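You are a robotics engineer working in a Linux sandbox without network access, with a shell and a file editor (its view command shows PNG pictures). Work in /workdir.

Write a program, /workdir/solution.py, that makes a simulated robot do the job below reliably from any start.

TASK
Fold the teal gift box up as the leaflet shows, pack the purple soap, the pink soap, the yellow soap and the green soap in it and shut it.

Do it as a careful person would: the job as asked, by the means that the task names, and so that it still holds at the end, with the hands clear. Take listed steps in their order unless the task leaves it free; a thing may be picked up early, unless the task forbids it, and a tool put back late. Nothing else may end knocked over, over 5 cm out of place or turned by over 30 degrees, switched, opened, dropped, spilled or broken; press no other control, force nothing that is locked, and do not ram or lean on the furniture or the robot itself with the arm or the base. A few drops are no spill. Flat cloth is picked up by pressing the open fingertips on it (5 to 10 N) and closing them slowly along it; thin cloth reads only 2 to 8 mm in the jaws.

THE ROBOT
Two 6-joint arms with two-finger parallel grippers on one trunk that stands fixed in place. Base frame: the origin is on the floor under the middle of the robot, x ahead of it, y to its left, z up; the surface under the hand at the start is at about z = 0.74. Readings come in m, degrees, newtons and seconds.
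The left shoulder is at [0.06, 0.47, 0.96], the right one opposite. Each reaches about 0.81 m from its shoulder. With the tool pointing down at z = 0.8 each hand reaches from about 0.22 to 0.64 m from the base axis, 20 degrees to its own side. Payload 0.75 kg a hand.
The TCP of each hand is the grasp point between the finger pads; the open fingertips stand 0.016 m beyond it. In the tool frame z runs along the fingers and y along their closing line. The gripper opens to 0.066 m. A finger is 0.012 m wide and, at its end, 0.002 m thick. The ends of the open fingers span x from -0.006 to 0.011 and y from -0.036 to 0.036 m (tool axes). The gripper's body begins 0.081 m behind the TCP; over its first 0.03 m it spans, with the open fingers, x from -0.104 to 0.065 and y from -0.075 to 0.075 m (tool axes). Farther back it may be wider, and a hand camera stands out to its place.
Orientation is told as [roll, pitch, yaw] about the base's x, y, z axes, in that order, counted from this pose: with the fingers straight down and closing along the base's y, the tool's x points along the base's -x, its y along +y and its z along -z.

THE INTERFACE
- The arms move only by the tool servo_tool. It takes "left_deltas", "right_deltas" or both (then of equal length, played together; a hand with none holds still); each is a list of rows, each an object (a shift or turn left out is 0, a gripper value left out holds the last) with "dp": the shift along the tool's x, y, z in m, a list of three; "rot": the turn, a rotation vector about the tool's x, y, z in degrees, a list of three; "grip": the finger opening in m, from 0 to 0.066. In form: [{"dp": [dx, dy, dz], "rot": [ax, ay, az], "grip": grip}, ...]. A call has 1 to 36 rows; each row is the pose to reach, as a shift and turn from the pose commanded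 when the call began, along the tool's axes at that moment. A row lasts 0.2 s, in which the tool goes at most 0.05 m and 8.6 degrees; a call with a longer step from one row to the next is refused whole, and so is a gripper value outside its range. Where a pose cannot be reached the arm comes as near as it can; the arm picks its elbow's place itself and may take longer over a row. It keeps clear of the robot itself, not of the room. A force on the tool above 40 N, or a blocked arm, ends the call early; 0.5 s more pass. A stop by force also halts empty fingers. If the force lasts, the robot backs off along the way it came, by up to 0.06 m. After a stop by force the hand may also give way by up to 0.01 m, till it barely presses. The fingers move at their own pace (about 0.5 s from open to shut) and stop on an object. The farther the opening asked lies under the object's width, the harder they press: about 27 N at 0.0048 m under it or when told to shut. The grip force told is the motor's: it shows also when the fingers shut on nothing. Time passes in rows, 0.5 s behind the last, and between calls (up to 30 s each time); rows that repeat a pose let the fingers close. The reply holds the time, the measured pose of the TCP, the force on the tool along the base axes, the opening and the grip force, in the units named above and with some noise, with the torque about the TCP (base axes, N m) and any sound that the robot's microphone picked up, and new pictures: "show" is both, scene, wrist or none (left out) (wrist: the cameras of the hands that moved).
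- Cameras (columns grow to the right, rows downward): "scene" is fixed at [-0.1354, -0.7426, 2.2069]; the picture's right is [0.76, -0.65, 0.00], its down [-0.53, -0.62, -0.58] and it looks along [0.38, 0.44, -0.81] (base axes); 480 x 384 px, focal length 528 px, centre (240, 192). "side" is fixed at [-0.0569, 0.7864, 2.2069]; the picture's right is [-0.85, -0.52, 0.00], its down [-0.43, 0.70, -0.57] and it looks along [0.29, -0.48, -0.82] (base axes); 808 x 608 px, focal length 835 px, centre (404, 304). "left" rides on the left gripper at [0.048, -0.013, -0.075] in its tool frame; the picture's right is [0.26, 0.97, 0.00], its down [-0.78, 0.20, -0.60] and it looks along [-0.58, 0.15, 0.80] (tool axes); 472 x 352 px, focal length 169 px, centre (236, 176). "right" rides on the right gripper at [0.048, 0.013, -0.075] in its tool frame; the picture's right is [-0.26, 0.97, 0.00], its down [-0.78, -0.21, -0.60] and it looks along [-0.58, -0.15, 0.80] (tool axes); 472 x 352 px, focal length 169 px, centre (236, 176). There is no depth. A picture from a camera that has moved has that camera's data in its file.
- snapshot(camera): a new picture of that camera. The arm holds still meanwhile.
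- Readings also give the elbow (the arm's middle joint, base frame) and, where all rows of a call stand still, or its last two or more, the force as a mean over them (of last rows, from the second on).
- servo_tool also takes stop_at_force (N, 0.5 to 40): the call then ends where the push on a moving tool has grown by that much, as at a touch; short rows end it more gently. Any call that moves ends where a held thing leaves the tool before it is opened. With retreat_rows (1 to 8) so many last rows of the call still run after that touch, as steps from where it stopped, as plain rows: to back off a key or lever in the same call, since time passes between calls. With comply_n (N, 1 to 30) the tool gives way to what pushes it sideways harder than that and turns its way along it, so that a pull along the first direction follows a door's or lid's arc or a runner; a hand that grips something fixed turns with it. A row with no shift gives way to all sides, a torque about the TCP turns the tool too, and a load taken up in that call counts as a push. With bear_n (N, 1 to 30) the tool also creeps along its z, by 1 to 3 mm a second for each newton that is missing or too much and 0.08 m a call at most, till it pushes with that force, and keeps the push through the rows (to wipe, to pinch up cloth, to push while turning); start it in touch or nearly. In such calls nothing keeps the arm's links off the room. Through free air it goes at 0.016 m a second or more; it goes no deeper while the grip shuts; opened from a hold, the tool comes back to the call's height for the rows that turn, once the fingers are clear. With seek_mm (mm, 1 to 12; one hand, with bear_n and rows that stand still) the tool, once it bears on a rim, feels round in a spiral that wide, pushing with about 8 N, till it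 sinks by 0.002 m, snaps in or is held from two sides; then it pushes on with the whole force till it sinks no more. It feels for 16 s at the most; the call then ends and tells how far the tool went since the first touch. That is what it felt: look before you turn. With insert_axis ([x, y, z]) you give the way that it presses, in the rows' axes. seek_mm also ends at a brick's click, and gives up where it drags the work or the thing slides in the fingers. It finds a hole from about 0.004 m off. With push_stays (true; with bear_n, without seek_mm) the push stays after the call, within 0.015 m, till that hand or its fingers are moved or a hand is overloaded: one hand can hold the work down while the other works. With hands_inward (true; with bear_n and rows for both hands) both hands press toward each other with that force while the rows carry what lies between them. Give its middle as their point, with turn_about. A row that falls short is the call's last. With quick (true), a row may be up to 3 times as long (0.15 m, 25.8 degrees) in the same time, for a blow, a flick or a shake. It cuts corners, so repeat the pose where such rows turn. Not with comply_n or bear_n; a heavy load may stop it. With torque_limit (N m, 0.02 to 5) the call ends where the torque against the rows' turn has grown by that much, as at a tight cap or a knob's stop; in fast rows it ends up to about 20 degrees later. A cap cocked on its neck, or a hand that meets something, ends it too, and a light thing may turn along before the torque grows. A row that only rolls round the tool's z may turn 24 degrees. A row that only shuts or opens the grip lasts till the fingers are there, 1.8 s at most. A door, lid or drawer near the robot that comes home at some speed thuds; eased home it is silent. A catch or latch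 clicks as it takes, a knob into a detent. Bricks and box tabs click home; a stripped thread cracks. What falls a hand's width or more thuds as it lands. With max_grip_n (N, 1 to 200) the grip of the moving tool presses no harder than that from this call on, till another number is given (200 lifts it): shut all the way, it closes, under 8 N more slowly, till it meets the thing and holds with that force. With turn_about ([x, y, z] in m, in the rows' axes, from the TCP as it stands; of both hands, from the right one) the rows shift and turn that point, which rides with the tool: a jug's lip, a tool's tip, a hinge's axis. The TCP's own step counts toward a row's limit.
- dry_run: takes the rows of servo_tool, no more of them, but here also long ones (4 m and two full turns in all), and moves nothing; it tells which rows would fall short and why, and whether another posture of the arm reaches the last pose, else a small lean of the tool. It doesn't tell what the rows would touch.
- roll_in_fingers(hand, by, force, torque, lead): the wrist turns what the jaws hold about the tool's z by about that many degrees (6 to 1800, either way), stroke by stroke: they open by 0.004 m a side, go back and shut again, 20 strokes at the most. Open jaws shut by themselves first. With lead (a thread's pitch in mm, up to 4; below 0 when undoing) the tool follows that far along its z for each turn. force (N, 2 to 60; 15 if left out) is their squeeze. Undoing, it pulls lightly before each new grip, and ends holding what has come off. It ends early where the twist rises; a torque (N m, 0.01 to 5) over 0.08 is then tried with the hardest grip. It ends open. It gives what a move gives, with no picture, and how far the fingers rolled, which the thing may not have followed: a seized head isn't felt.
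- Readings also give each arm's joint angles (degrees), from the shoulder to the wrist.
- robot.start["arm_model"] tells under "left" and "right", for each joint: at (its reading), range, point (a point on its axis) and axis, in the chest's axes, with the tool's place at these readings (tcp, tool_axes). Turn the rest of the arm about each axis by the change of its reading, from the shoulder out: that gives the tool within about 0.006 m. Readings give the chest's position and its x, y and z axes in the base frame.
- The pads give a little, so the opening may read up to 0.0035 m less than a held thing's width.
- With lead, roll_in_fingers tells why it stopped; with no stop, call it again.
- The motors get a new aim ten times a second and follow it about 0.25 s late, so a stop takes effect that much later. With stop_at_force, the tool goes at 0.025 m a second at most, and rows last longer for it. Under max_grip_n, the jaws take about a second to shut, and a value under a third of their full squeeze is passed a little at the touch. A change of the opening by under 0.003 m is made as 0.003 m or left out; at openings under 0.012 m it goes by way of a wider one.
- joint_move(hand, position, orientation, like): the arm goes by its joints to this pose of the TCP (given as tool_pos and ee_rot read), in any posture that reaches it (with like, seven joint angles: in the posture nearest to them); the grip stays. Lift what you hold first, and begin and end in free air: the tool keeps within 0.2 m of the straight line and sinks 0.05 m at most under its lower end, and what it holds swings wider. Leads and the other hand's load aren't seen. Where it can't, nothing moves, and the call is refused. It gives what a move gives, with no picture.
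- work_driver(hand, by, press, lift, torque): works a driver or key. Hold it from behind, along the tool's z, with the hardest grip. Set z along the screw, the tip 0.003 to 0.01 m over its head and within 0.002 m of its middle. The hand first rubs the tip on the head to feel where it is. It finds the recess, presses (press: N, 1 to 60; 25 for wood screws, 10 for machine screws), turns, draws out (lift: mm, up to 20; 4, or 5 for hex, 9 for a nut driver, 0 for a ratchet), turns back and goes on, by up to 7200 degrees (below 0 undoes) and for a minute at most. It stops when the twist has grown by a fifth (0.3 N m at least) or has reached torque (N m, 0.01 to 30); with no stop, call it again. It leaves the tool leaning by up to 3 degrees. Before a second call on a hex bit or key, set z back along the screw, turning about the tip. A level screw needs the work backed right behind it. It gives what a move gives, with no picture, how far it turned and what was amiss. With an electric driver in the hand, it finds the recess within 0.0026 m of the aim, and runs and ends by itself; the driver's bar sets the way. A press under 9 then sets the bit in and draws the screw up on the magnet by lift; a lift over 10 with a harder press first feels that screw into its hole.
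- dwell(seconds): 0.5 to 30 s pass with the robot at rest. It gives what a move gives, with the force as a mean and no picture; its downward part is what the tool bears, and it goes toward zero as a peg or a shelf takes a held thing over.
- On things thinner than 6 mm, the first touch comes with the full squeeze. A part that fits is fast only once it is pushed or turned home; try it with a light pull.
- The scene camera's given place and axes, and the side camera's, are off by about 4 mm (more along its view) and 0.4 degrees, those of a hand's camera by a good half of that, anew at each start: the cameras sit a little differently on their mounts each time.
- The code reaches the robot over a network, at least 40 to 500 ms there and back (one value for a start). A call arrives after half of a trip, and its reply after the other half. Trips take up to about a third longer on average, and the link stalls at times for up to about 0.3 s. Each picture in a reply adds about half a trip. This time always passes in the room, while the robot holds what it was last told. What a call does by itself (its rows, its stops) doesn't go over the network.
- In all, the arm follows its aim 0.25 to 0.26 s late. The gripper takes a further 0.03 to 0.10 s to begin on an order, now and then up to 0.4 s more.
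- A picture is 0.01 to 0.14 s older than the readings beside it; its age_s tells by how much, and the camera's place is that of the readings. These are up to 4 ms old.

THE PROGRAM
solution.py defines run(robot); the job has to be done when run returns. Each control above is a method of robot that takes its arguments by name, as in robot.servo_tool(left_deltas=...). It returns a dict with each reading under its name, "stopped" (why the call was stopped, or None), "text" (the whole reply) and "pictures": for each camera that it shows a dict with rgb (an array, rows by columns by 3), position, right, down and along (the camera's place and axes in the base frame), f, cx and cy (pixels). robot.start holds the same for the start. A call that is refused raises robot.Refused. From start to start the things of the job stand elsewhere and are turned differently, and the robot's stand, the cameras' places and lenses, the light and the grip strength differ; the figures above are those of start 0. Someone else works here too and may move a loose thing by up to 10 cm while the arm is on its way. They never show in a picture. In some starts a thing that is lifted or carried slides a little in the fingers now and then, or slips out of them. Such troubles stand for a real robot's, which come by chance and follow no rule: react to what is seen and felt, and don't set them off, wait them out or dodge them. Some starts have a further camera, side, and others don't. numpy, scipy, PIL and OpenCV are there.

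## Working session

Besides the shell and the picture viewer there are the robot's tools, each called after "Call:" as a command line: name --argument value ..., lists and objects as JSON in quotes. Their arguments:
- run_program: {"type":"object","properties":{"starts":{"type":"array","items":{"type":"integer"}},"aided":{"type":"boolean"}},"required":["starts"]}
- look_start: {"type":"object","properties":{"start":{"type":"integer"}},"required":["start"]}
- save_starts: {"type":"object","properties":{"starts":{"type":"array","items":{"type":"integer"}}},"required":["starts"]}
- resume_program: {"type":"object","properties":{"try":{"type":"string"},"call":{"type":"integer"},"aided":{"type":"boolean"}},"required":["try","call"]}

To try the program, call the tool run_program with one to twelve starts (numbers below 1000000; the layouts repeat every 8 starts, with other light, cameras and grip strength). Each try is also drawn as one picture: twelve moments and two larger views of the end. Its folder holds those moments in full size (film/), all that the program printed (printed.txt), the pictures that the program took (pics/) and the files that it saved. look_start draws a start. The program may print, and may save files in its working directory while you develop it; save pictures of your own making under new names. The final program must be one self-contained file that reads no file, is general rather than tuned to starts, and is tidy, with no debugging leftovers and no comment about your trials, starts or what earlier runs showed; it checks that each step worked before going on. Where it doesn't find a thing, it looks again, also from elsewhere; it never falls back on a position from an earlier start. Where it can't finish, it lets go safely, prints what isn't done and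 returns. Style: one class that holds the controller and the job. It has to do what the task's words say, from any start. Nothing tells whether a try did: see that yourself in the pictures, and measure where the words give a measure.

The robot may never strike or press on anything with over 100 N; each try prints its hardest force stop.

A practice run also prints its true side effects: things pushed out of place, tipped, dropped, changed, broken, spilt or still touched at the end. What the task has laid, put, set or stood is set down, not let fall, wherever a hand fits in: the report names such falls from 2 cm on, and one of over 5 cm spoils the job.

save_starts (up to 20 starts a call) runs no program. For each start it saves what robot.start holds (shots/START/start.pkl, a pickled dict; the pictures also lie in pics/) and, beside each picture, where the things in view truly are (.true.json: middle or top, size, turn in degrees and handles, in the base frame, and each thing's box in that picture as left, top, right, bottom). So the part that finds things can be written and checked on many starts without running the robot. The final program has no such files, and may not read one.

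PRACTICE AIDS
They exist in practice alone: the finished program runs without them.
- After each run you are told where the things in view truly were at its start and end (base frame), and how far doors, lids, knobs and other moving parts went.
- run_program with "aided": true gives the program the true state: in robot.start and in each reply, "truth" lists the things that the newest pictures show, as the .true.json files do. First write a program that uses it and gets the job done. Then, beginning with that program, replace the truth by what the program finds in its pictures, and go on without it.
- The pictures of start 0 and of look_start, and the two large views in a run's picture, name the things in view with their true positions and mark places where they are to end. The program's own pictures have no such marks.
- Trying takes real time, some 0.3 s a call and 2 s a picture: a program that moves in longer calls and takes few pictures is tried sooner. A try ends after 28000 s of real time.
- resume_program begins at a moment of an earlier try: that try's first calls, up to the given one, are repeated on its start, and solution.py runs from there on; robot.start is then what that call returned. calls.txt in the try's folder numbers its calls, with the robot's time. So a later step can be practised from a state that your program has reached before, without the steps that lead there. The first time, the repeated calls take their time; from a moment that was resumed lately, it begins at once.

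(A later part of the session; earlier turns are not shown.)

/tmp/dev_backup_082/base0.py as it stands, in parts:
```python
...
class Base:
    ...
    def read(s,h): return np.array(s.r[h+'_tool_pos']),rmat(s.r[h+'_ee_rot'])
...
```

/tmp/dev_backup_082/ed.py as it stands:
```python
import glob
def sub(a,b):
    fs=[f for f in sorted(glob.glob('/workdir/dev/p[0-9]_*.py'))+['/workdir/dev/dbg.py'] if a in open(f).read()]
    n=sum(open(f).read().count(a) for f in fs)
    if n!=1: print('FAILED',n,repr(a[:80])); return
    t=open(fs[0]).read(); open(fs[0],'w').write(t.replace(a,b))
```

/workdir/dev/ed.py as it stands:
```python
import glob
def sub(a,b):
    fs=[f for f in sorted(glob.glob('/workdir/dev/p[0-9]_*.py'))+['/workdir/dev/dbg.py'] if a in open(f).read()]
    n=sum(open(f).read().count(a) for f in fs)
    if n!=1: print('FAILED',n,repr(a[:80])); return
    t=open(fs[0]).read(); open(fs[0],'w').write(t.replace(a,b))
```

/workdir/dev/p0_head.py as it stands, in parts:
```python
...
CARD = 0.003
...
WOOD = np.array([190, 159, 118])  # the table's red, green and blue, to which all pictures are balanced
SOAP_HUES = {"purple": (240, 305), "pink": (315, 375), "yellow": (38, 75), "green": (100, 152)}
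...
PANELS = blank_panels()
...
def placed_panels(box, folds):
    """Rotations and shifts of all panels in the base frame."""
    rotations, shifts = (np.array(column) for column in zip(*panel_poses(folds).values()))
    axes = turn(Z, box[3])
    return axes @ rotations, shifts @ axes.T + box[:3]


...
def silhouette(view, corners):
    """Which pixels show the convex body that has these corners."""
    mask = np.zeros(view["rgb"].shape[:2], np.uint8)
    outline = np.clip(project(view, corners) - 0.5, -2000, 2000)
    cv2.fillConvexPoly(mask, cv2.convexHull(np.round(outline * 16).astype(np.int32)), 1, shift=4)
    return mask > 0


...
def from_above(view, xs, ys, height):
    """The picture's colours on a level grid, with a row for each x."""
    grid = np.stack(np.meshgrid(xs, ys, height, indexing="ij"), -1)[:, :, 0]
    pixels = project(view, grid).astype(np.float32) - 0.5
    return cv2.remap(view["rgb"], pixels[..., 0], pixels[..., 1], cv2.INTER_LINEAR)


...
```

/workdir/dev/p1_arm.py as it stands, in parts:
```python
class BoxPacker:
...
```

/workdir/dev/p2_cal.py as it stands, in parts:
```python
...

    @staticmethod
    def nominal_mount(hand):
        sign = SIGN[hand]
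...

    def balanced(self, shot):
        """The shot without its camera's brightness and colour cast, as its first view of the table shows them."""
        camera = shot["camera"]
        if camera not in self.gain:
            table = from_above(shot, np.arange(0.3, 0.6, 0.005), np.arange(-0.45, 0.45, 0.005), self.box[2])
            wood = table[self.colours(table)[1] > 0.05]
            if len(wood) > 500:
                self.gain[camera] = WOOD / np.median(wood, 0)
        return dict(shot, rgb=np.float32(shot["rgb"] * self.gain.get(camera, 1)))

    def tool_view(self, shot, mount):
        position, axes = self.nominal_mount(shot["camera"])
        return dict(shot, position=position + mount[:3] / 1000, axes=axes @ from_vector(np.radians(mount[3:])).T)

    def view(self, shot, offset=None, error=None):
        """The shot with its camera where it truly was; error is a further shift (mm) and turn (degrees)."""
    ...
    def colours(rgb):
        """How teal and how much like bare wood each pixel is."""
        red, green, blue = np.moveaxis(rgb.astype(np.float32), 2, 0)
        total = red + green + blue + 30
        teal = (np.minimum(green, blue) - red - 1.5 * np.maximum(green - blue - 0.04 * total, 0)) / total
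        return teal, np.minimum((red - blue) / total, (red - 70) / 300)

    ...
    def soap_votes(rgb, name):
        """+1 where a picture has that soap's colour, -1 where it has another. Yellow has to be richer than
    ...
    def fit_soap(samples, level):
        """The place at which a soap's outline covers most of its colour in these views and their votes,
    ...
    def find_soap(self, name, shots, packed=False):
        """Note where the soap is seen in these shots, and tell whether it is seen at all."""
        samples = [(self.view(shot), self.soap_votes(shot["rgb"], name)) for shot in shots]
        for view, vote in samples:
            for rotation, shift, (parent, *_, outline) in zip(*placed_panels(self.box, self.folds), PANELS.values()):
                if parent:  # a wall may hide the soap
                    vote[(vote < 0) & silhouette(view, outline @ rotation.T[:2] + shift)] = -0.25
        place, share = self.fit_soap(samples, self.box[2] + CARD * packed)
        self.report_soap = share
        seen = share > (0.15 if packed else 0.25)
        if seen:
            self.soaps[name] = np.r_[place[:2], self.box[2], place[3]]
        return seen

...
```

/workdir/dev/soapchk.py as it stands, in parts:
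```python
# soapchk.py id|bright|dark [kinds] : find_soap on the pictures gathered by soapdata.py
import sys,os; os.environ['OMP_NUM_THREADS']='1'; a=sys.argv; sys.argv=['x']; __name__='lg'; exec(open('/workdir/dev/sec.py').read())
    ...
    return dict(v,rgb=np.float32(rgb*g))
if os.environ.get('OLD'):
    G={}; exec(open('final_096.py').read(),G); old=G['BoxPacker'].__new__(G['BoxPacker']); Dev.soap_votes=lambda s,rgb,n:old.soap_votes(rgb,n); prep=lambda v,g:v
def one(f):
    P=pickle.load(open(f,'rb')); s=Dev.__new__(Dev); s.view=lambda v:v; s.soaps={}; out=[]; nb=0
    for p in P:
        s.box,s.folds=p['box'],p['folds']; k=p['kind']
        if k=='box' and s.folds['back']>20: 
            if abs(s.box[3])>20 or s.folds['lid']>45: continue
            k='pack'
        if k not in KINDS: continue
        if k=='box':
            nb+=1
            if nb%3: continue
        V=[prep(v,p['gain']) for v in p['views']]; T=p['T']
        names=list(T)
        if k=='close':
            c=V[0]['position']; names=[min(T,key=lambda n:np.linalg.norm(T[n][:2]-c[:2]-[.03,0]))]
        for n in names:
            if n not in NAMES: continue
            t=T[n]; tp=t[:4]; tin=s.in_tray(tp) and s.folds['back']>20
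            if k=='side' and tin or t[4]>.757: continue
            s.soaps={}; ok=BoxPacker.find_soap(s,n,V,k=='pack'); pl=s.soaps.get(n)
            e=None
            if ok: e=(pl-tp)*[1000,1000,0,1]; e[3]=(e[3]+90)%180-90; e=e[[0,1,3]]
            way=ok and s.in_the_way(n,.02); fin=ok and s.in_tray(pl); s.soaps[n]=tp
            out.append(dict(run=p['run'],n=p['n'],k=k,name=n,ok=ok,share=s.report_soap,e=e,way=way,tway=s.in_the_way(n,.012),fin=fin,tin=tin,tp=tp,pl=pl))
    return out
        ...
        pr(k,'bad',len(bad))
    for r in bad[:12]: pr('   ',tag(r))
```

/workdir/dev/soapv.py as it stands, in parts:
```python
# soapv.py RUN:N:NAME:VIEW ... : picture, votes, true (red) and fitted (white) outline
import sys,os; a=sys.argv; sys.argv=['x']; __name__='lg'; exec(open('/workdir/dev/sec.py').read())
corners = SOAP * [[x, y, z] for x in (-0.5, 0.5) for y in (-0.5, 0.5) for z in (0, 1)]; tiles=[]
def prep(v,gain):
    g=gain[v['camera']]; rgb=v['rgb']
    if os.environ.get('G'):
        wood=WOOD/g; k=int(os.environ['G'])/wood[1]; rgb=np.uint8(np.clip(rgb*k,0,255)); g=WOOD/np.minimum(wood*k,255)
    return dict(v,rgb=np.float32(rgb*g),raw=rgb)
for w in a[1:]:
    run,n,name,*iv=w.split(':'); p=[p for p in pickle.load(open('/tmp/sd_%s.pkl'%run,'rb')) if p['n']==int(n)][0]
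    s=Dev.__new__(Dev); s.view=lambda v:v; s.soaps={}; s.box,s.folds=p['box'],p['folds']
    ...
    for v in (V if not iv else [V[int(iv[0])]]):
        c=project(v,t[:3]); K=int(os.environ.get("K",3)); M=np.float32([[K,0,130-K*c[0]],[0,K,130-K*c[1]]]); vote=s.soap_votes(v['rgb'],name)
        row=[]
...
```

View /tmp/v.png

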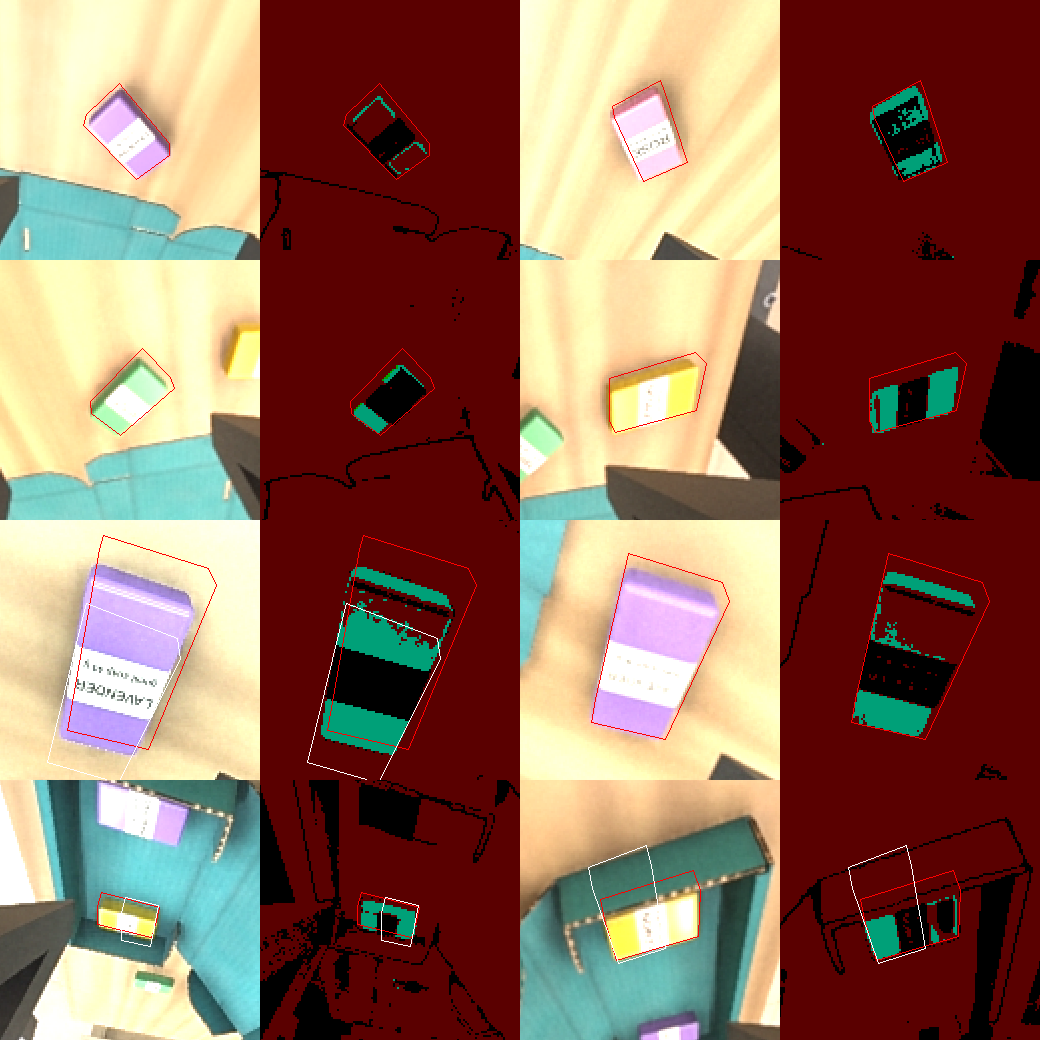

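```bash
cd /workdir/dev; python3 - <<'E'
from ed import sub
old=open('p2_cal.py').read(); i=old.index('    def balanced('); j=old.index('    def tool_view(')
sub(old[i:j],'''    def balanced(self, shot):
        """The shot without its camera's brightness and colour cast, as its first view of the table shows them.
        Where the red is overexposed, it is restored as wood would have it."""
        camera = shot["camera"]
        red, green, blue = cv2.split(np.float32(shot["rgb"]))
        restored = np.maximum(red, green + np.minimum(0.75 * (green - blue), 0.19 * green))
        shot = dict(shot, rgb=cv2.merge([np.where(red > 245, restored, red), green, blue]))
        if camera not in self.gain:
            table = from_above(shot, np.arange(0.3, 0.6, 0.005), np.arange(-0.45, 0.45, 0.005), self.box[2])
            wood = table[self.colours(table)[1] > 0.05]
            if len(wood) > 500:
                self.gain[camera] = WOOD / np.median(wood, 0)
        return dict(shot, rgb=np.float32(shot["rgb"] * self.gain.get(camera, 1)))

''')
for f in('soapchk.py','soapv.py'):
    t=open(f).read(); i=t.index('def prep('); j=t.index('if os.environ.get(\'OLD\')' if f=='soapchk.py' else 'for w in a[1:]')
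    t=t[:i]+'''def prep(v,gain):
    g=gain[v['camera']]; rgb=v['rgb']
    if os.environ.get('G'):
        wood=WOOD/g; k=int(os.environ['G'])/wood[1]; rgb=np.uint8(np.clip(rgb*k,0,255)); g=g/k
    b=BoxPacker.__new__(BoxPacker); b.gain={v['camera']:g}
    return dict(b.balanced(dict(v,rgb=rgb)),raw=rgb)
'''+t[j:]; open(f,'w').write(t)
E
python3 soapdata.py $(cd ../runs; ls -d 080_* 082_* 086_* 090_* 097_*) | tail -3; for g in "" 210 235; do echo "=== $g"; G=$g python3 soapchk.py id side,close,box,pack | grep -E 'bad|^    |^box' ; done
```

```text
097_start39 {'fixed': 1, 'side': 14, 'box': 43, 'close': 11} {'scene': [201, 162, 116], 'side': [189, 153, 107], 'left': [257, 217, 163], 'right': [172, 141, 102]}
097_start42 {'fixed': 1, 'side': 13, 'box': 29, 'close': 3} {'scene': [166, 138, 103], 'side': [172, 143, 109], 'left': [180, 151, 115], 'right': [281, 243, 188]}
097_start44 {'fixed': 1, 'side': 7, 'box': 32, 'close': 6} {'scene': [234, 191, 131], 'side': [198, 168, 123], 'left': [196, 169, 122], 'right': [214, 174, 120]}
=== 
side bad 5
    side 080_start15 14 purple 0.42 [  5. -14.   0.] true [ 0.44  0.2  15.  ]
    side 080_start9 14 green 0.33 [ 7. 12.  4.] true [ 0.54 -0.21 41.  ]
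    side 082_start21 25 green 0.30 [  1.  15. -80.] true [ 0.58 -0.2   5.  ]
    side 082_start24 403 yellow 0.38 [ 4. -2. 22.] true [ 0.39 -0.28 22.  ]
    side 097_start39 14 purple 0.39 [  4. -16.   6.] true [ 0.44  0.2  15.  ]
close bad 3
    close 090_start37 399 green 0.49 [ -6. -15.   1.] true [ 0.59 -0.16  5.  ]
    close 097_start39 431 pink 0.41 [ 3. -8. -7.] true [  0.61   0.19 -32.  ]
    close 097_start39 500 yellow 0.00 MISSED true [ 0.37 -0.28 -5.  ]
box 460 false 0 truly in the way 0 caught 0
pack bad 13
    pack 080_start10 401 yellow 0.35 [-0. -8. 61.] true [ 0.35 -0.07  0.  ]
    pack 080_start15 401 yellow 0.30 [-1. -6. 58.] true [ 0.35 -0.08  2.  ]
    pack 080_start15 416 yellow 0.26 [ 3. -6. 68.] true [ 0.35 -0.08  2.  ]
    pack 082_start17 481 yellow 0.39 [ 12. -13. -89.] true [ 0.34 -0.07 -1.  ]
    pack 082_start17 496 yellow 0.23 [ 12. -10. -88.] true [ 0.34 -0.07 -1.  ]
    pack 082_start18 442 yellow 0.37 [ 14. -10. -87.] true [ 0.35 -0.07 -1.  ]
    pack 082_start18 457 yellow 0.24 [ 14. -10. -86.] true [ 0.35 -0.07 -1.  ]
    pack 082_start20 432 yellow 0.38 [ 11. -12. -88.] true [ 0.36 -0.07  1.  ]
    pack 082_start20 447 yellow 0.22 [ 10. -11.  88.] true [ 0.36 -0.07  1.  ]
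    pack 082_start23 447 yellow 0.34 [ 10. -11. -87.] true [ 0.34 -0.08  0.  ]
    pack 082_start23 462 yellow 0.22 [ 10.  -9. -88.] true [ 0.34 -0.08  0.  ]
    pack 082_start24 449 yellow 0.38 [ 12. -11. -86.] true [ 0.35 -0.07 -1.  ]
=== 210
side bad 12
    side 080_start15 14 purple 0.42 [  5. -14.   0.] true [ 0.44  0.2  15.  ]
    side 080_start9 14 green 0.33 [ 7. 12.  4.] true [ 0.54 -0.21 41.  ]
    side 082_start21 25 green 0.30 [  1.  15. -80.] true [ 0.58 -0.2   5.  ]
    side 082_start23 14 purple 0.46 [  5. -12.   2.] true [ 0.44  0.2  15.  ]
    side 090_start34 379 pink 0.24 MISSED true [ 0.59  0.27 25.  ]
    side 097_start39 14 purple 0.39 [  4. -16.   6.] true [ 0.44  0.2  15.  ]
    side 097_start39 38 yellow 0.20 MISSED true [ 0.37 -0.28 -5.  ]
    side 097_start39 428 yellow 0.25 MISSED true [ 0.37 -0.28 -5.  ]
    side 097_start42 14 yellow 0.37 [  2.   2. -20.] true [  0.3   -0.19 -40.  ]
    side 097_start42 313 yellow 0.24 MISSED true [ 0.31 -0.25 -1.  ]
    side 097_start44 366 pink 0.19 MISSED true [  0.55   0.31 -13.  ]
    side 097_start44 386 pink 0.23 MISSED true [  0.55   0.31 -13.  ]
close bad 3
    close 090_start37 399 green 0.49 [ -6. -15.   2.] true [ 0.59 -0.16  5.  ]
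    close 097_start39 431 pink 0.41 [ 3. -8. -7.] true [  0.61   0.19 -32.  ]
    close 097_start39 500 yellow 0.00 MISSED true [ 0.37 -0.28 -5.  ]
box 460 false 0 truly in the way 0 caught 0
pack bad 52
    pack 080_start10 401 yellow 0.26 [ 12. -12. -90.] true [ 0.35 -0.07  0.  ]
    pack 080_start10 416 yellow 0.33 [ 12. -12. -88.] true [ 0.35 -0.07  0.  ]
    pack 080_start10 431 yellow 0.19 [ 11. -11.  89.] true [ 0.35 -0.07  1.  ]
    pack 080_start10 446 yellow 0.19 [ 12. -11. -88.] true [ 0.35 -0.07  1.  ]
    pack 080_start11 421 yellow 0.20 [ 12. -10. -90.] true [ 0.35 -0.07  0.  ]
    pack 080_start11 436 yellow 0.20 [ 13.  -9. -88.] true [ 0.35 -0.07  0.  ]
    pack 080_start12 368 yellow 0.29 [ 11.  -9. -88.] true [ 0.35 -0.07 -1.  ]
    pack 080_start12 383 yellow 0.31 [ 11.  -8. -86.] true [ 0.35 -0.07 -1.  ]
    pack 080_start12 398 yellow 0.19 [ 11.  -7. -89.] true [ 0.35 -0.08  1.  ]
    pack 080_start13 366 yellow 0.33 [ 12. -10. -88.] true [ 0.36 -0.08  1.  ]
    pack 080_start13 381 yellow 0.21 [ 12. -11. -86.] true [ 0.36 -0.08  1.  ]
    pack 080_start13 396 yellow 0.20 [ 12. -11. -90.] true [ 0.36 -0.08  1.  ]
=== 235
side bad 50
    side 080_start10 385 yellow 0.24 MISSED true [ 0.32 -0.25  0.  ]
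    side 080_start11 27 purple 0.16 MISSED true [ 0.33  0.29 24.  ]
    side 080_start11 27 pink 0.24 MISSED true [  0.5    0.29 -44.  ]
    side 080_start11 38 purple 0.18 MISSED true [ 0.33  0.29 24.  ]
    side 080_start11 49 purple 0.25 MISSED true [ 0.33  0.29 24.  ]
    side 080_start11 362 purple 0.18 MISSED true [ 0.33  0.29 24.  ]
    side 080_start11 362 pink 0.16 MISSED true [  0.5    0.29 -44.  ]
    side 080_start12 337 purple 0.13 MISSED true [0.43 0.32 7.  ]
    side 080_start12 337 pink 0.46 [-109.    6.   19.] true [  0.55   0.31 -13.  ]
    side 080_start13 412 pink 0.24 MISSED true [ 0.56  0.26 24.  ]
    side 080_start14 337 purple 0.22 MISSED true [0.36 0.25 2.  ]
    side 080_start15 14 purple 0.42 [  5. -14.   0.] true [ 0.44  0.2  15.  ]
close bad 8
    close 080_start12 340 purple 0.42 [21. -1. -5.] true [0.43 0.32 7.  ]
    close 080_start16 16 pink 0.10 MISSED true [ 0.6   0.18 30.  ]
    close 082_start17 427 pink 0.13 MISSED true [ 0.55  0.25 -1.  ]
    close 082_start17 440 pink 0.18 MISSED true [0.62 0.19 1.  ]
    close 082_start17 453 pink 0.23 MISSED true [0.61 0.19 3.  ]
    close 090_start37 399 green 0.48 [ -6. -15.   2.] true [ 0.59 -0.16  5.  ]
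    close 097_start39 431 pink 0.41 [ 3. -8. -7.] true [  0.61   0.19 -32.  ]
    close 097_start39 500 yellow 0.00 MISSED true [ 0.37 -0.28 -5.  ]
box 460 false 0 truly in the way 0 caught 0
pack bad 64
    pack 080_start10 401 yellow 0.26 [ 12. -12. -90.] true [ 0.35 -0.07  0.  ]
    pack 080_start10 416 yellow 0.33 [ 12. -12. -88.] true [ 0.35 -0.07  0.  ]
    pack 080_start10 431 yellow 0.19 [ 11. -11.  89.] true [ 0.35 -0.07  1.  ]
    pack 080_start10 446 yellow 0.18 [ 12. -10. -88.] true [ 0.35 -0.07  1.  ]
    pack 080_start11 421 yellow 0.20 [ 13. -10. -89.] true [ 0.35 -0.07  0.  ]
    pack 080_start11 436 yellow 0.20 [ 13.  -9. -88.] true [ 0.35 -0.07  0.  ]
    pack 080_start12 353 purple 0.56 [-0. 13.  9.] true [0.36 0.07 0.  ]
    pack 080_start12 368 yellow 0.26 [ 11.  -9. -87.] true [ 0.35 -0.07 -1.  ]
    pack 080_start12 383 yellow 0.28 [ 11.  -8. -86.] true [ 0.35 -0.07 -1.  ]
    pack 080_start12 398 pink 0.18 [ -1.  15. -65.] true [0.36 0.02 0.  ]
    pack 080_start12 398 yellow 0.19 [ 11.  -7. -89.] true [ 0.35 -0.08  1.  ]
    pack 080_start12 398 green 0.41 [ 1.  7. -3.] true [ 0.35 -0.03 -1.  ]
```

```bash
cd /workdir/dev; python3 - <<'E'
from ed import sub
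sub('''        shot = dict(shot, rgb=cv2.merge([np.where(red > 245, restored, red), green, blue]))''','''        shot = dict(shot, rgb=cv2.merge([np.where(red > 245, restored, red), green, blue]), overexposed=red > 245)''')
old=open('p2_cal.py').read(); i=old.index('    @staticmethod\n    def soap_votes('); j=old.index('    @staticmethod\n    def fit_soap')
sub(old[i:j],'''    def soap_votes(self, view, name):
        """+1 where a view has that soap's colour, -1 where it has another, and less where that tells little."""
        hue, saturation, value = cv2.split(cv2.cvtColor(np.float32(view["rgb"] / WOOD[0]), cv2.COLOR_RGB2HSV))
        low, high = SOAP_HUES[name]
        coloured = (saturation > 0.2) & (value > 0.3)
        own = (coloured | (saturation * value > 0.13)) & ((hue - low) % 360 < high - low)
        if name == "yellow":  # it is richer or lighter than the wood
            own &= (saturation > 0.52) & (value > 0.5) | coloured & (hue > 44) & (value > 0.95)
        doubt = np.where(view["overexposed"], 0.1, 1)
        for rotation, shift, (parent, *_, outline) in zip(*placed_panels(self.box, self.folds), PANELS.values()):
            if parent:  # a wall may hide the soap
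                doubt[silhouette(view, outline @ rotation.T[:2] + shift)] = 0.25
        print_like = (name == "green") & (value < 0.62)  # the lid's print in the shade
        return np.where(own, 1 - 0.75 * print_like, -doubt * coloured)

''')
old=open('p2_cal.py').read(); i=old.index('        samples = [(self.view(shot), self.soap_votes(shot'); j=old.index('        place, share = self.fit_soap(samples, self.box[2] + CARD * packed)')
sub(old[i:j],'''        samples = [(view, self.soap_votes(view, name)) for view in map(self.view, shots)]
''')
t=open('soapv.py').read().replace("s.soap_votes(v['rgb'],name)","s.soap_votes(v,name)"); open('soapv.py','w').write(t)
t=open('soapchk.py').read()
t=t.replace("def one(f):","_fs=BoxPacker.fit_soap\ndef fs(s,*x):\n    r=_fs(*x); s.raw=r[0]; return r\nDev.fit_soap=fs\ndef one(f):").replace("tp=tp,pl=pl))","tp=tp,pl=pl,d=np.linalg.norm(s.raw[:2]-tp[:2])))")
t=t.replace("    for r in bad[:12]","    pr(k,'bad: shares of wrong fits',np.sort([r['share'] for r in R if r['k']==k and r['d']>.04])[-5:].round(2),'of right',np.sort([r['share'] for r in Q if r['d']<.02])[[0,1,2,5,10,20]].round(2))\n    for r in bad[:8]")
open('soapchk.py','w').write(t)
E
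for g in "" 210 235; do echo "=== $g"; G=$g python3 soapchk.py id side,close,box,pack | grep -E 'bad|^    |^box' ; done
```

```text
=== 
side bad 5
side bad: shares of wrong fits [] of right [0.32 0.32 0.33 0.33 0.38 0.41]
    side 080_start15 14 purple 0.44 [  5. -14.   0.] true [ 0.44  0.2  15.  ]
    side 080_start9 14 green 0.35 [ 7. 12.  4.] true [ 0.54 -0.21 41.  ]
    side 082_start21 25 green 0.32 [  0.  15. -80.] true [ 0.58 -0.2   5.  ]
    side 097_start39 14 purple 0.42 [  4. -16.   6.] true [ 0.44  0.2  15.  ]
    side 097_start42 14 yellow 0.47 [ -8. -24.  25.] true [  0.3   -0.19 -40.  ]
close bad 3
close bad: shares of wrong fits [0.] of right [0.3  0.41 0.49 0.58 0.6  0.61]
    close 090_start37 399 green 0.49 [ -6. -15.   1.] true [ 0.59 -0.16  5.  ]
    close 097_start39 431 pink 0.41 [ 3. -8. -7.] true [  0.61   0.19 -32.  ]
    close 097_start39 500 yellow 0.00 MISSED true [ 0.37 -0.28 -5.  ]
box 460 false 0 truly in the way 0 caught 0
box bad: shares of wrong fits [0.13 0.16 0.16 0.16 0.2 ] of right [0.13 0.13 0.14 0.17 0.19 0.2 ]
pack bad 0
pack bad: shares of wrong fits [0.17 0.17 0.17 0.18 0.2 ] of right [0.29 0.3  0.32 0.33 0.34 0.37]
=== 210
side bad 12
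side bad: shares of wrong fits [0.23] of right [0.25 0.25 0.27 0.27 0.29 0.31]
    side 080_start12 337 purple 0.28 [ 21. -15.  90.] true [0.43 0.32 7.  ]
    side 080_start15 14 purple 0.44 [  5. -14.   0.] true [ 0.44  0.2  15.  ]
    side 080_start9 14 green 0.34 [ 7. 12.  4.] true [ 0.54 -0.21 41.  ]
    side 082_start17 14 purple 0.29 [ -9. -19. -87.] true [0.3  0.29 5.  ]
    side 082_start17 36 green 0.39 [ 3. 14. 18.] true [ 0.54 -0.21 41.  ]
    side 082_start21 25 green 0.32 [ -1.  14. -77.] true [ 0.58 -0.2   5.  ]
    side 082_start22 387 purple 0.27 [ 10. -21.  78.] true [0.37 0.25 0.  ]
    side 082_start23 14 purple 0.47 [  4. -12.  -3.] true [ 0.44  0.2  15.  ]
close bad 3
close bad: shares of wrong fits [0.] of right [0.3  0.41 0.49 0.58 0.6  0.61]
    close 090_start37 399 green 0.49 [ -6. -15.   1.] true [ 0.59 -0.16  5.  ]
    close 097_start39 431 pink 0.41 [ 3. -8. -7.] true [  0.61   0.19 -32.  ]
    close 097_start39 500 yellow 0.00 MISSED true [ 0.37 -0.28 -5.  ]
box 460 false 0 truly in the way 0 caught 0
box bad: shares of wrong fits [0.16 0.16 0.17 0.19 0.24] of right [0.06 0.13 0.15 0.18 0.2  0.22]
pack bad 12
pack bad: shares of wrong fits [0.14 0.16 0.16 0.19 0.2 ] of right [0.19 0.19 0.19 0.22 0.26 0.28]
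    pack 080_start10 431 yellow 0.24 [-0. -6. 63.] true [ 0.35 -0.07  1.  ]
    pack 080_start12 398 yellow 0.19 [ 11.  -7. -89.] true [ 0.35 -0.08  1.  ]
    pack 080_start9 419 yellow 0.21 [  8.  -1. -56.] true [ 0.35 -0.08 -1.  ]
    pack 080_start9 434 yellow 0.24 [ 6. -8. 69.] true [ 0.35 -0.08 -1.  ]
    pack 082_start17 496 yellow 0.23 [ 1. -8. 64.] true [ 0.34 -0.07 -1.  ]
    pack 082_start18 457 pink 0.43 [ -2.   8. -47.] true [ 0.36  0.03 -1.  ]
    pack 082_start18 457 yellow 0.20 [ 14. -10. -86.] true [ 0.35 -0.07 -1.  ]
    pack 082_start21 455 yellow 0.27 [ 0. -6. 49.] true [ 0.35 -0.08  2.  ]
=== 235
side bad 50
side bad: shares of wrong fits [0.18 0.21 0.22 0.26 0.51] of right [0.15 0.16 0.17 0.19 0.23 0.25]
    side 080_start11 27 purple 0.19 MISSED true [ 0.33  0.29 24.  ]
    side 080_start11 38 purple 0.19 MISSED true [ 0.33  0.29 24.  ]
    side 080_start11 38 green 0.44 [ 2. 12.  1.] true [ 0.41 -0.23 32.  ]
    side 080_start12 337 purple 0.03 MISSED true [0.43 0.32 7.  ]
    side 080_start12 337 pink 0.51 [-109.    0.   18.] true [  0.55   0.31 -13.  ]
    side 080_start13 25 green 0.41 [ -7.  -0. -19.] true [ 0.58 -0.2   5.  ]
    side 080_start15 14 purple 0.43 [  5. -14.   1.] true [ 0.44  0.2  15.  ]
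    side 080_start15 38 purple 0.44 [  2. -14.  -2.] true [0.45 0.25 1.  ]
close bad 5
close bad: shares of wrong fits [0.   0.25] of right [0.13 0.27 0.28 0.41 0.55 0.59]
    close 080_start12 340 purple 0.41 [24. -1. -4.] true [0.43 0.32 7.  ]
    close 080_start16 16 pink 0.13 MISSED true [ 0.6   0.18 30.  ]
    close 090_start37 399 green 0.25 MISSED true [ 0.59 -0.16  5.  ]
    close 097_start39 431 pink 0.41 [ 3. -8. -7.] true [  0.61   0.19 -32.  ]
    close 097_start39 500 yellow 0.00 MISSED true [ 0.37 -0.28 -5.  ]
box 460 false 0 truly in the way 0 caught 0
box bad: shares of wrong fits [0.14 0.14 0.15 0.16 0.17] of right [0.09 0.15 0.19 0.19 0.25 0.28]
pack bad 19
pack bad: shares of wrong fits [0.12 0.13 0.13 0.15 0.24] of right [0.12 0.15 0.18 0.18 0.2  0.24]
    pack 080_start10 401 yellow 0.33 [ 2. -8. 12.] true [ 0.35 -0.07  0.  ]
    pack 080_start10 431 yellow 0.23 [-0. -6. 62.] true [ 0.35 -0.07  1.  ]
    pack 080_start12 353 purple 0.58 [-0. 13.  9.] true [0.36 0.07 0.  ]
    pack 080_start12 398 pink 0.43 [ -1.   7. -33.] true [0.36 0.02 0.  ]
    pack 080_start12 398 yellow 0.19 [ 11.  -7. -89.] true [ 0.35 -0.08  1.  ]
    pack 080_start9 419 yellow 0.20 [ 14.  -7. -87.] true [ 0.35 -0.08 -1.  ]
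    pack 080_start9 434 yellow 0.18 [ 8. -7. 78.] true [ 0.35 -0.08 -1.  ]
    pack 082_start19 449 pink 0.27 [ -0.   7. -59.] true [ 0.35  0.02 -1.  ]
```

```bash
cd /workdir/dev; python3 - <<'E'
from ed import sub
old=open('p2_cal.py').read(); i=old.index('    def balanced('); j=old.index('    def tool_view(')
sub(old[i:j],'''    def balanced(self, shot):
        """The shot without its camera's brightness and colour cast, as its first view of the table shows them.
        Overexposed white stays white, and overexposed red is restored as wood would have it."""
        camera, full = shot["camera"], shot["rgb"] > 245
        red, green, blue = cv2.split(np.float32(shot["rgb"]))
        red = np.maximum(red, full[..., 0] * (green + np.minimum(0.75 * (green - blue), 0.19 * green)))
        rgb = cv2.merge([red, green, blue])
        if camera not in self.gain:
            table = from_above(dict(shot, rgb=rgb), np.arange(0.3, 0.6, 0.005), np.arange(-0.45, 0.45, 0.005), self.box[2])
            wood = table[self.colours(table)[1] > 0.05]
            if len(wood) > 500:
                self.gain[camera] = WOOD / np.median(wood, 0)
        gain = self.gain.get(camera, 1)
        return dict(shot, rgb=np.float32(np.maximum(rgb * gain, full * 250.0 * np.max(gain))), overexposed=full[..., 0])

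''')
E
for g in "" 210 235; do echo "=== $g"; G=$g python3 soapchk.py id side,close,box,pack | grep -E 'bad|^    |^box' ; done
```

```text
=== 
side bad 5
side bad: shares of wrong fits [] of right [0.32 0.33 0.33 0.34 0.39 0.42]
    side 080_start15 14 purple 0.44 [  5. -14.   0.] true [ 0.44  0.2  15.  ]
    side 080_start9 14 green 0.35 [ 7. 12.  4.] true [ 0.54 -0.21 41.  ]
    side 082_start21 25 green 0.33 [  0.  15. -80.] true [ 0.58 -0.2   5.  ]
    side 097_start39 14 purple 0.42 [  4. -16.   6.] true [ 0.44  0.2  15.  ]
    side 097_start42 14 yellow 0.47 [ -8. -24.  25.] true [  0.3   -0.19 -40.  ]
close bad 3
close bad: shares of wrong fits [0.] of right [0.3  0.41 0.49 0.58 0.6  0.61]
    close 090_start37 399 green 0.49 [ -6. -15.   1.] true [ 0.59 -0.16  5.  ]
    close 097_start39 431 pink 0.41 [ 3. -8. -7.] true [  0.61   0.19 -32.  ]
    close 097_start39 500 yellow 0.00 MISSED true [ 0.37 -0.28 -5.  ]
box 460 false 5 truly in the way 0 caught 0
box bad: shares of wrong fits [0.43 0.44 0.46 0.55 0.73] of right [0.13 0.13 0.14 0.17 0.19 0.2 ]
    box 080_start16 297 pink 0.46 [ 190. -365.  -61.] true [0.55 0.25 1.  ]
    box 097_start44 56 pink 0.43 [ 185. -393.  -80.] true [  0.55   0.31 -13.  ]
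    box 097_start44 150 pink 0.73 [ 195. -384.  -55.] true [  0.55   0.31 -13.  ]
    box 097_start44 227 pink 0.55 [ 200. -381.  -28.] true [  0.55   0.31 -13.  ]
    box 097_start44 305 pink 0.44 [ 204. -379.  -30.] true [  0.55   0.31 -13.  ]
pack bad 0
pack bad: shares of wrong fits [0.2  0.43 0.57 0.76 0.79] of right [0.29 0.31 0.32 0.33 0.35 0.37]
=== 210
side bad 27
side bad: shares of wrong fits [0.44 0.48 0.5  0.51 0.51] of right [0.19 0.25 0.27 0.28 0.29 0.32]
    side 080_start11 27 yellow 0.44 [  3. -74. -89.] true [  0.29  -0.24 -16.  ]
    side 080_start12 14 yellow 0.09 MISSED true [  0.51  -0.17 -22.  ]
    side 080_start12 25 yellow 0.14 MISSED true [ 0.5  -0.25  1.  ]
    side 080_start12 337 pink 0.19 MISSED true [  0.55   0.31 -13.  ]
    side 080_start12 337 yellow 0.22 MISSED true [ 0.5  -0.25  1.  ]
    side 080_start15 14 purple 0.45 [  5. -14.   0.] true [ 0.44  0.2  15.  ]
    side 080_start15 355 yellow 0.26 [180. -99.  90.] true [ 0.37 -0.28 -5.  ]
    side 080_start16 25 yellow 0.51 [224. 679.  35.] true [ 0.39 -0.28 22.  ]
close bad 3
close bad: shares of wrong fits [0.] of right [0.3  0.41 0.42 0.53 0.59 0.6 ]
    close 090_start37 399 green 0.49 [ -6. -15.   1.] true [ 0.59 -0.16  5.  ]
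    close 097_start39 431 pink 0.41 [ 3. -8. -7.] true [  0.61   0.19 -32.  ]
    close 097_start39 500 yellow 0.00 MISSED true [ 0.37 -0.28 -5.  ]
box 460 false 7 truly in the way 0 caught 0
box bad: shares of wrong fits [0.4  0.42 0.44 0.48 0.59] of right [0.06 0.14 0.16 0.18 0.21 0.23]
    box 080_start11 128 yellow 0.36 [257.  70.  74.] true [ 0.31 -0.25  1.  ]
    box 080_start16 119 yellow 0.44 [128. 441.  57.] true [ 0.39 -0.28 22.  ]
    box 080_start16 161 yellow 0.40 [145. 459.  -6.] true [ 0.39 -0.28 22.  ]
    box 080_start16 218 yellow 0.26 [192. 437.  59.] true [ 0.39 -0.28 22.  ]
    box 080_start16 297 yellow 0.42 [142. 461.  -7.] true [ 0.39 -0.28 22.  ]
    box 097_start44 56 yellow 0.48 [66. 73. 76.] true [ 0.5  -0.25  1.  ]
    box 097_start44 105 yellow 0.59 [65. 74. 30.] true [ 0.5  -0.25  1.  ]
pack bad 14
pack bad: shares of wrong fits [0.29 0.3  0.43 0.62 0.68] of right [0.19 0.19 0.2  0.24 0.27 0.31]
    pack 080_start10 431 yellow 0.24 [-0. -6. 63.] true [ 0.35 -0.07  1.  ]
    pack 080_start12 368 yellow 0.30 [-126.  154.   87.] true [ 0.35 -0.07 -1.  ]
    pack 080_start12 383 yellow 0.29 [-125.  155.   90.] true [ 0.35 -0.07 -1.  ]
    pack 080_start15 401 yellow 0.17 [ 204. -108.   79.] true [ 0.35 -0.08  2.  ]
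    pack 080_start15 416 yellow 0.19 [ 206. -102.   73.] true [ 0.35 -0.08  2.  ]
    pack 080_start9 419 yellow 0.21 [  8.  -1. -56.] true [ 0.35 -0.08 -1.  ]
    pack 080_start9 434 yellow 0.24 [ 6. -8. 69.] true [ 0.35 -0.08 -1.  ]
    pack 082_start17 496 yellow 0.23 [ 1. -8. 64.] true [ 0.34 -0.07 -1.  ]
=== 235
side bad 66
side bad: shares of wrong fits [0.69 0.72 0.73 0.75 0.82] of right [0.14 0.16 0.17 0.22 0.24 0.25]
    side 080_start11 14 yellow 0.40 [  8. -72. -72.] true [  0.29  -0.24 -14.  ]
    side 080_start11 27 purple 0.24 MISSED true [ 0.33  0.29 24.  ]
    side 080_start11 27 yellow 0.72 [ 251. -139.   90.] true [  0.29  -0.24 -16.  ]
    side 080_start11 38 yellow 0.41 [-10. -71.  78.] true [ 0.31 -0.25  1.  ]
    side 080_start11 38 green 0.45 [ 2. 12.  1.] true [ 0.41 -0.23 32.  ]
    side 080_start11 49 yellow 0.51 [ 322. -147.  -67.] true [ 0.31 -0.25  1.  ]
    side 080_start11 362 yellow 0.39 [ 319. -146.   58.] true [ 0.31 -0.25  1.  ]
    side 080_start12 337 pink 0.14 MISSED true [  0.55   0.31 -13.  ]
close bad 7
close bad: shares of wrong fits [0.25 0.45 0.59] of right [0.2  0.25 0.26 0.3  0.58 0.6 ]
    close 080_start9 27 yellow 0.45 [-108.  -14.  -78.] true [  0.33  -0.3  -12.  ]
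    close 082_start17 427 pink 0.25 MISSED true [ 0.55  0.25 -1.  ]
    close 086_start32 16 pink 0.20 MISSED true [ 0.6   0.19 30.  ]
    close 090_start37 399 green 0.25 MISSED true [ 0.59 -0.16  5.  ]
    close 097_start39 431 pink 0.41 [ 3. -8. -7.] true [  0.61   0.19 -32.  ]
    close 097_start39 500 yellow 0.16 MISSED true [ 0.37 -0.28 -5.  ]
    close 097_start44 411 yellow 0.59 [-44.  -7.  14.] true [ 0.5  -0.25  1.  ]
box 460 false 19 truly in the way 0 caught 0
box bad: shares of wrong fits [0.5  0.57 0.59 0.63 0.63] of right [0.15 0.18 0.19 0.2  0.27 0.3 ]
    box 080_start11 79 yellow 0.63 [252.  73.  76.] true [ 0.31 -0.25  1.  ]
    box 080_start11 128 yellow 0.34 [206.  81.  88.] true [ 0.31 -0.25  1.  ]
    box 080_start11 174 yellow 0.40 [219.  65. -19.] true [ 0.31 -0.25  1.  ]
    box 080_start11 247 yellow 0.30 [218.  69. -13.] true [ 0.31 -0.25  1.  ]
    box 080_start11 325 yellow 0.57 [255.  70.  79.] true [ 0.31 -0.25  1.  ]
    box 080_start12 222 yellow 0.32 [-193.  355.   72.] true [ 0.5  -0.25  1.  ]
    box 080_start16 69 yellow 0.45 [134. 446.  66.] true [ 0.39 -0.28 22.  ]
    box 080_start16 119 yellow 0.30 [ 68. 459. -27.] true [ 0.39 -0.28 22.  ]
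pack bad 30
pack bad: shares of wrong fits [0.56 0.61 0.61 0.61 0.62] of right [0.16 0.18 0.19 0.2  0.21 0.25]
    pack 080_start10 401 yellow 0.33 [ 2. -8. 12.] true [ 0.35 -0.07  0.  ]
    pack 080_start10 431 yellow 0.23 [-0. -6. 62.] true [ 0.35 -0.07  1.  ]
    pack 080_start11 378 yellow 0.61 [ 207. -100.   74.] true [ 0.35 -0.08  0.  ]
    pack 080_start11 393 yellow 0.45 [ 212. -106.   74.] true [ 0.35 -0.07  0.  ]
    pack 080_start11 406 yellow 0.61 [ 208. -107.   73.] true [ 0.35 -0.07  0.  ]
    pack 080_start11 421 yellow 0.40 [ 205. -101.   78.] true [ 0.35 -0.07  0.  ]
    pack 080_start11 436 yellow 0.55 [ 210. -104.   74.] true [ 0.35 -0.07  0.  ]
    pack 080_start12 398 pink 0.30 [ -0.  11. -57.] true [0.36 0.02 0.  ]
```

```bash
cd /workdir/dev; python3 - <<'E'
from ed import sub
old=open('p2_cal.py').read(); i=old.index('    def balanced('); j=old.index('    def tool_view(')
sub(old[i:j],'''    def balanced(self, shot):
        """The shot without its camera's brightness and colour cast, as its first view of the table shows them.
        Overexposed red is restored as wood would have it, overexposed blue as the purple soap would."""
        camera = shot["camera"]
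        red, green, blue = cv2.split(np.float32(shot["rgb"]))
        shot = dict(shot, overexposed=red > 245, rgb=cv2.merge([
            np.maximum(red, (red > 245) * (green + np.minimum(0.75 * (green - blue), 0.19 * green))), green,
            np.maximum(blue, (blue > 245) * (red + 0.8 * (red - green)))]))
        if camera not in self.gain:
            table = from_above(shot, np.arange(0.3, 0.6, 0.005), np.arange(-0.45, 0.45, 0.005), self.box[2])
            wood = table[self.colours(table)[1] > 0.05]
            if len(wood) > 500:
                self.gain[camera] = WOOD / np.median(wood, 0)
        return dict(shot, rgb=np.float32(shot["rgb"] * self.gain.get(camera, 1)))

''')
E
for g in "" 210 235; do echo "=== $g"; G=$g python3 soapchk.py id side,close,box,pack | grep -E 'bad|^    |^box' ; done
```

```text
=== 
side bad 5
side bad: shares of wrong fits [] of right [0.32 0.32 0.33 0.33 0.38 0.41]
    side 080_start15 14 purple 0.44 [  5. -14.   0.] true [ 0.44  0.2  15.  ]
    side 080_start9 14 green 0.35 [ 7. 12.  4.] true [ 0.54 -0.21 41.  ]
    side 082_start21 25 green 0.32 [  0.  15. -80.] true [ 0.58 -0.2   5.  ]
    side 097_start39 14 purple 0.43 [  4. -16.   6.] true [ 0.44  0.2  15.  ]
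    side 097_start42 14 yellow 0.47 [ -8. -24.  25.] true [  0.3   -0.19 -40.  ]
close bad 3
close bad: shares of wrong fits [0.] of right [0.3  0.41 0.49 0.58 0.6  0.61]
    close 090_start37 399 green 0.49 [ -6. -15.   1.] true [ 0.59 -0.16  5.  ]
    close 097_start39 431 pink 0.41 [ 3. -8. -7.] true [  0.61   0.19 -32.  ]
    close 097_start39 500 yellow 0.00 MISSED true [ 0.37 -0.28 -5.  ]
box 460 false 0 truly in the way 0 caught 0
box bad: shares of wrong fits [0.13 0.16 0.16 0.16 0.2 ] of right [0.13 0.13 0.14 0.17 0.19 0.2 ]
pack bad 0
pack bad: shares of wrong fits [0.17 0.17 0.17 0.18 0.2 ] of right [0.29 0.3  0.32 0.33 0.34 0.37]
=== 210
side bad 11
side bad: shares of wrong fits [0.23] of right [0.25 0.25 0.27 0.27 0.29 0.31]
    side 080_start12 337 purple 0.28 [ 21. -15.  90.] true [0.43 0.32 7.  ]
    side 080_start15 14 purple 0.45 [  5. -14.   0.] true [ 0.44  0.2  15.  ]
    side 080_start9 14 green 0.34 [ 7. 12.  4.] true [ 0.54 -0.21 41.  ]
    side 082_start17 36 green 0.39 [ 3. 14. 18.] true [ 0.54 -0.21 41.  ]
    side 082_start21 25 green 0.32 [ -1.  14. -77.] true [ 0.58 -0.2   5.  ]
    side 082_start22 387 purple 0.28 [ 10. -21.  78.] true [0.37 0.25 0.  ]
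    side 082_start23 14 purple 0.49 [  4. -12.  -3.] true [ 0.44  0.2  15.  ]
    side 097_start39 14 purple 0.42 [  4. -16.   6.] true [ 0.44  0.2  15.  ]
close bad 3
close bad: shares of wrong fits [0.] of right [0.3  0.41 0.42 0.53 0.59 0.6 ]
    close 090_start37 399 green 0.49 [ -6. -15.   1.] true [ 0.59 -0.16  5.  ]
    close 097_start39 431 pink 0.41 [ 3. -8. -7.] true [  0.61   0.19 -32.  ]
    close 097_start39 500 yellow 0.00 MISSED true [ 0.37 -0.28 -5.  ]
box 460 false 0 truly in the way 0 caught 0
box bad: shares of wrong fits [0.16 0.16 0.17 0.19 0.24] of right [0.06 0.13 0.15 0.18 0.2  0.22]
pack bad 12
pack bad: shares of wrong fits [0.14 0.16 0.16 0.19 0.2 ] of right [0.19 0.19 0.19 0.22 0.26 0.28]
    pack 080_start10 431 yellow 0.24 [-0. -6. 63.] true [ 0.35 -0.07  1.  ]
    pack 080_start12 398 yellow 0.19 [ 11.  -7. -89.] true [ 0.35 -0.08  1.  ]
    pack 080_start9 419 yellow 0.21 [  8.  -1. -56.] true [ 0.35 -0.08 -1.  ]
    pack 080_start9 434 yellow 0.24 [ 6. -8. 69.] true [ 0.35 -0.08 -1.  ]
    pack 082_start17 496 yellow 0.23 [ 1. -8. 64.] true [ 0.34 -0.07 -1.  ]
    pack 082_start18 457 pink 0.43 [ -2.   8. -47.] true [ 0.36  0.03 -1.  ]
    pack 082_start18 457 yellow 0.20 [ 14. -10. -86.] true [ 0.35 -0.07 -1.  ]
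    pack 082_start21 455 yellow 0.27 [ 0. -6. 49.] true [ 0.35 -0.08  2.  ]
=== 235
side bad 40
side bad: shares of wrong fits [0.02 0.18 0.49] of right [0.16 0.17 0.2  0.23 0.24 0.25]
    side 080_start11 27 pink 0.25 MISSED true [  0.5    0.29 -44.  ]
    side 080_start11 38 green 0.44 [ 2. 12.  1.] true [ 0.41 -0.23 32.  ]
    side 080_start12 337 purple 0.02 MISSED true [0.43 0.32 7.  ]
    side 080_start12 337 pink 0.49 [-109.    0.   18.] true [  0.55   0.31 -13.  ]
    side 080_start13 25 green 0.41 [ -7.  -0. -19.] true [ 0.58 -0.2   5.  ]
    side 080_start13 412 pink 0.25 MISSED true [ 0.56  0.26 24.  ]
    side 080_start15 14 purple 0.45 [  5. -14.   1.] true [ 0.44  0.2  15.  ]
    side 080_start15 38 purple 0.45 [  2. -14.  -2.] true [0.45 0.25 1.  ]
close bad 7
close bad: shares of wrong fits [0.   0.25] of right [0.13 0.2  0.25 0.28 0.51 0.59]
    close 080_start12 340 purple 0.41 [24. -1. -4.] true [0.43 0.32 7.  ]
    close 080_start16 16 pink 0.13 MISSED true [ 0.6   0.18 30.  ]
    close 082_start17 427 pink 0.25 MISSED true [ 0.55  0.25 -1.  ]
    close 086_start32 16 pink 0.20 MISSED true [ 0.6   0.19 30.  ]
    close 090_start37 399 green 0.25 MISSED true [ 0.59 -0.16  5.  ]
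    close 097_start39 431 pink 0.41 [ 3. -8. -7.] true [  0.61   0.19 -32.  ]
    close 097_start39 500 yellow 0.00 MISSED true [ 0.37 -0.28 -5.  ]
box 460 false 0 truly in the way 0 caught 0
box bad: shares of wrong fits [0.14 0.14 0.15 0.16 0.17] of right [0.09 0.15 0.19 0.19 0.28 0.3 ]
pack bad 18
pack bad: shares of wrong fits [0.11 0.12 0.13 0.13 0.15] of right [0.12 0.15 0.16 0.18 0.2  0.24]
    pack 080_start10 401 yellow 0.33 [ 2. -8. 12.] true [ 0.35 -0.07  0.  ]
    pack 080_start10 431 yellow 0.23 [-0. -6. 62.] true [ 0.35 -0.07  1.  ]
    pack 080_start12 353 purple 0.58 [-0. 13.  9.] true [0.36 0.07 0.  ]
    pack 080_start12 398 yellow 0.19 [ 11.  -7. -89.] true [ 0.35 -0.08  1.  ]
    pack 080_start9 419 yellow 0.20 [ 14.  -7. -87.] true [ 0.35 -0.08 -1.  ]
    pack 080_start9 434 yellow 0.18 [ 8. -7. 78.] true [ 0.35 -0.08 -1.  ]
    pack 082_start17 481 pink 0.24 [ -6.  17. -84.] true [ 0.35  0.03 -2.  ]
    pack 082_start19 449 pink 0.16 [ -3.  10. -73.] true [ 0.35  0.02 -1.  ]
```

```bash
cd /workdir/dev; python3 - <<'E'
from ed import sub
old=open('p2_cal.py').read(); i=old.index('    def balanced('); j=old.index('        if camera not in self.gain:')
sub(old[i:j],'''    def balanced(self, shot):
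        """The shot without its camera's brightness and colour cast, as its first view of the table shows them.
        Overexposed red is restored as wood would have it."""
        camera = shot["camera"]
        red, green, blue = cv2.split(np.float32(shot["rgb"]))
        restored = (red > 245) * (green + np.minimum(0.75 * (green - blue), 0.19 * green))
        shot = dict(shot, rgb=cv2.merge([np.maximum(red, restored), green, blue]), overexposed=red > 245)
''')
E
G=215 K=3 python3 soapv.py 080_start12:398:yellow 082_start18:457:pink 082_start18:457:yellow 080_start16:16:pink 080_start12:337:purple:0
```

```text
(no output)
```

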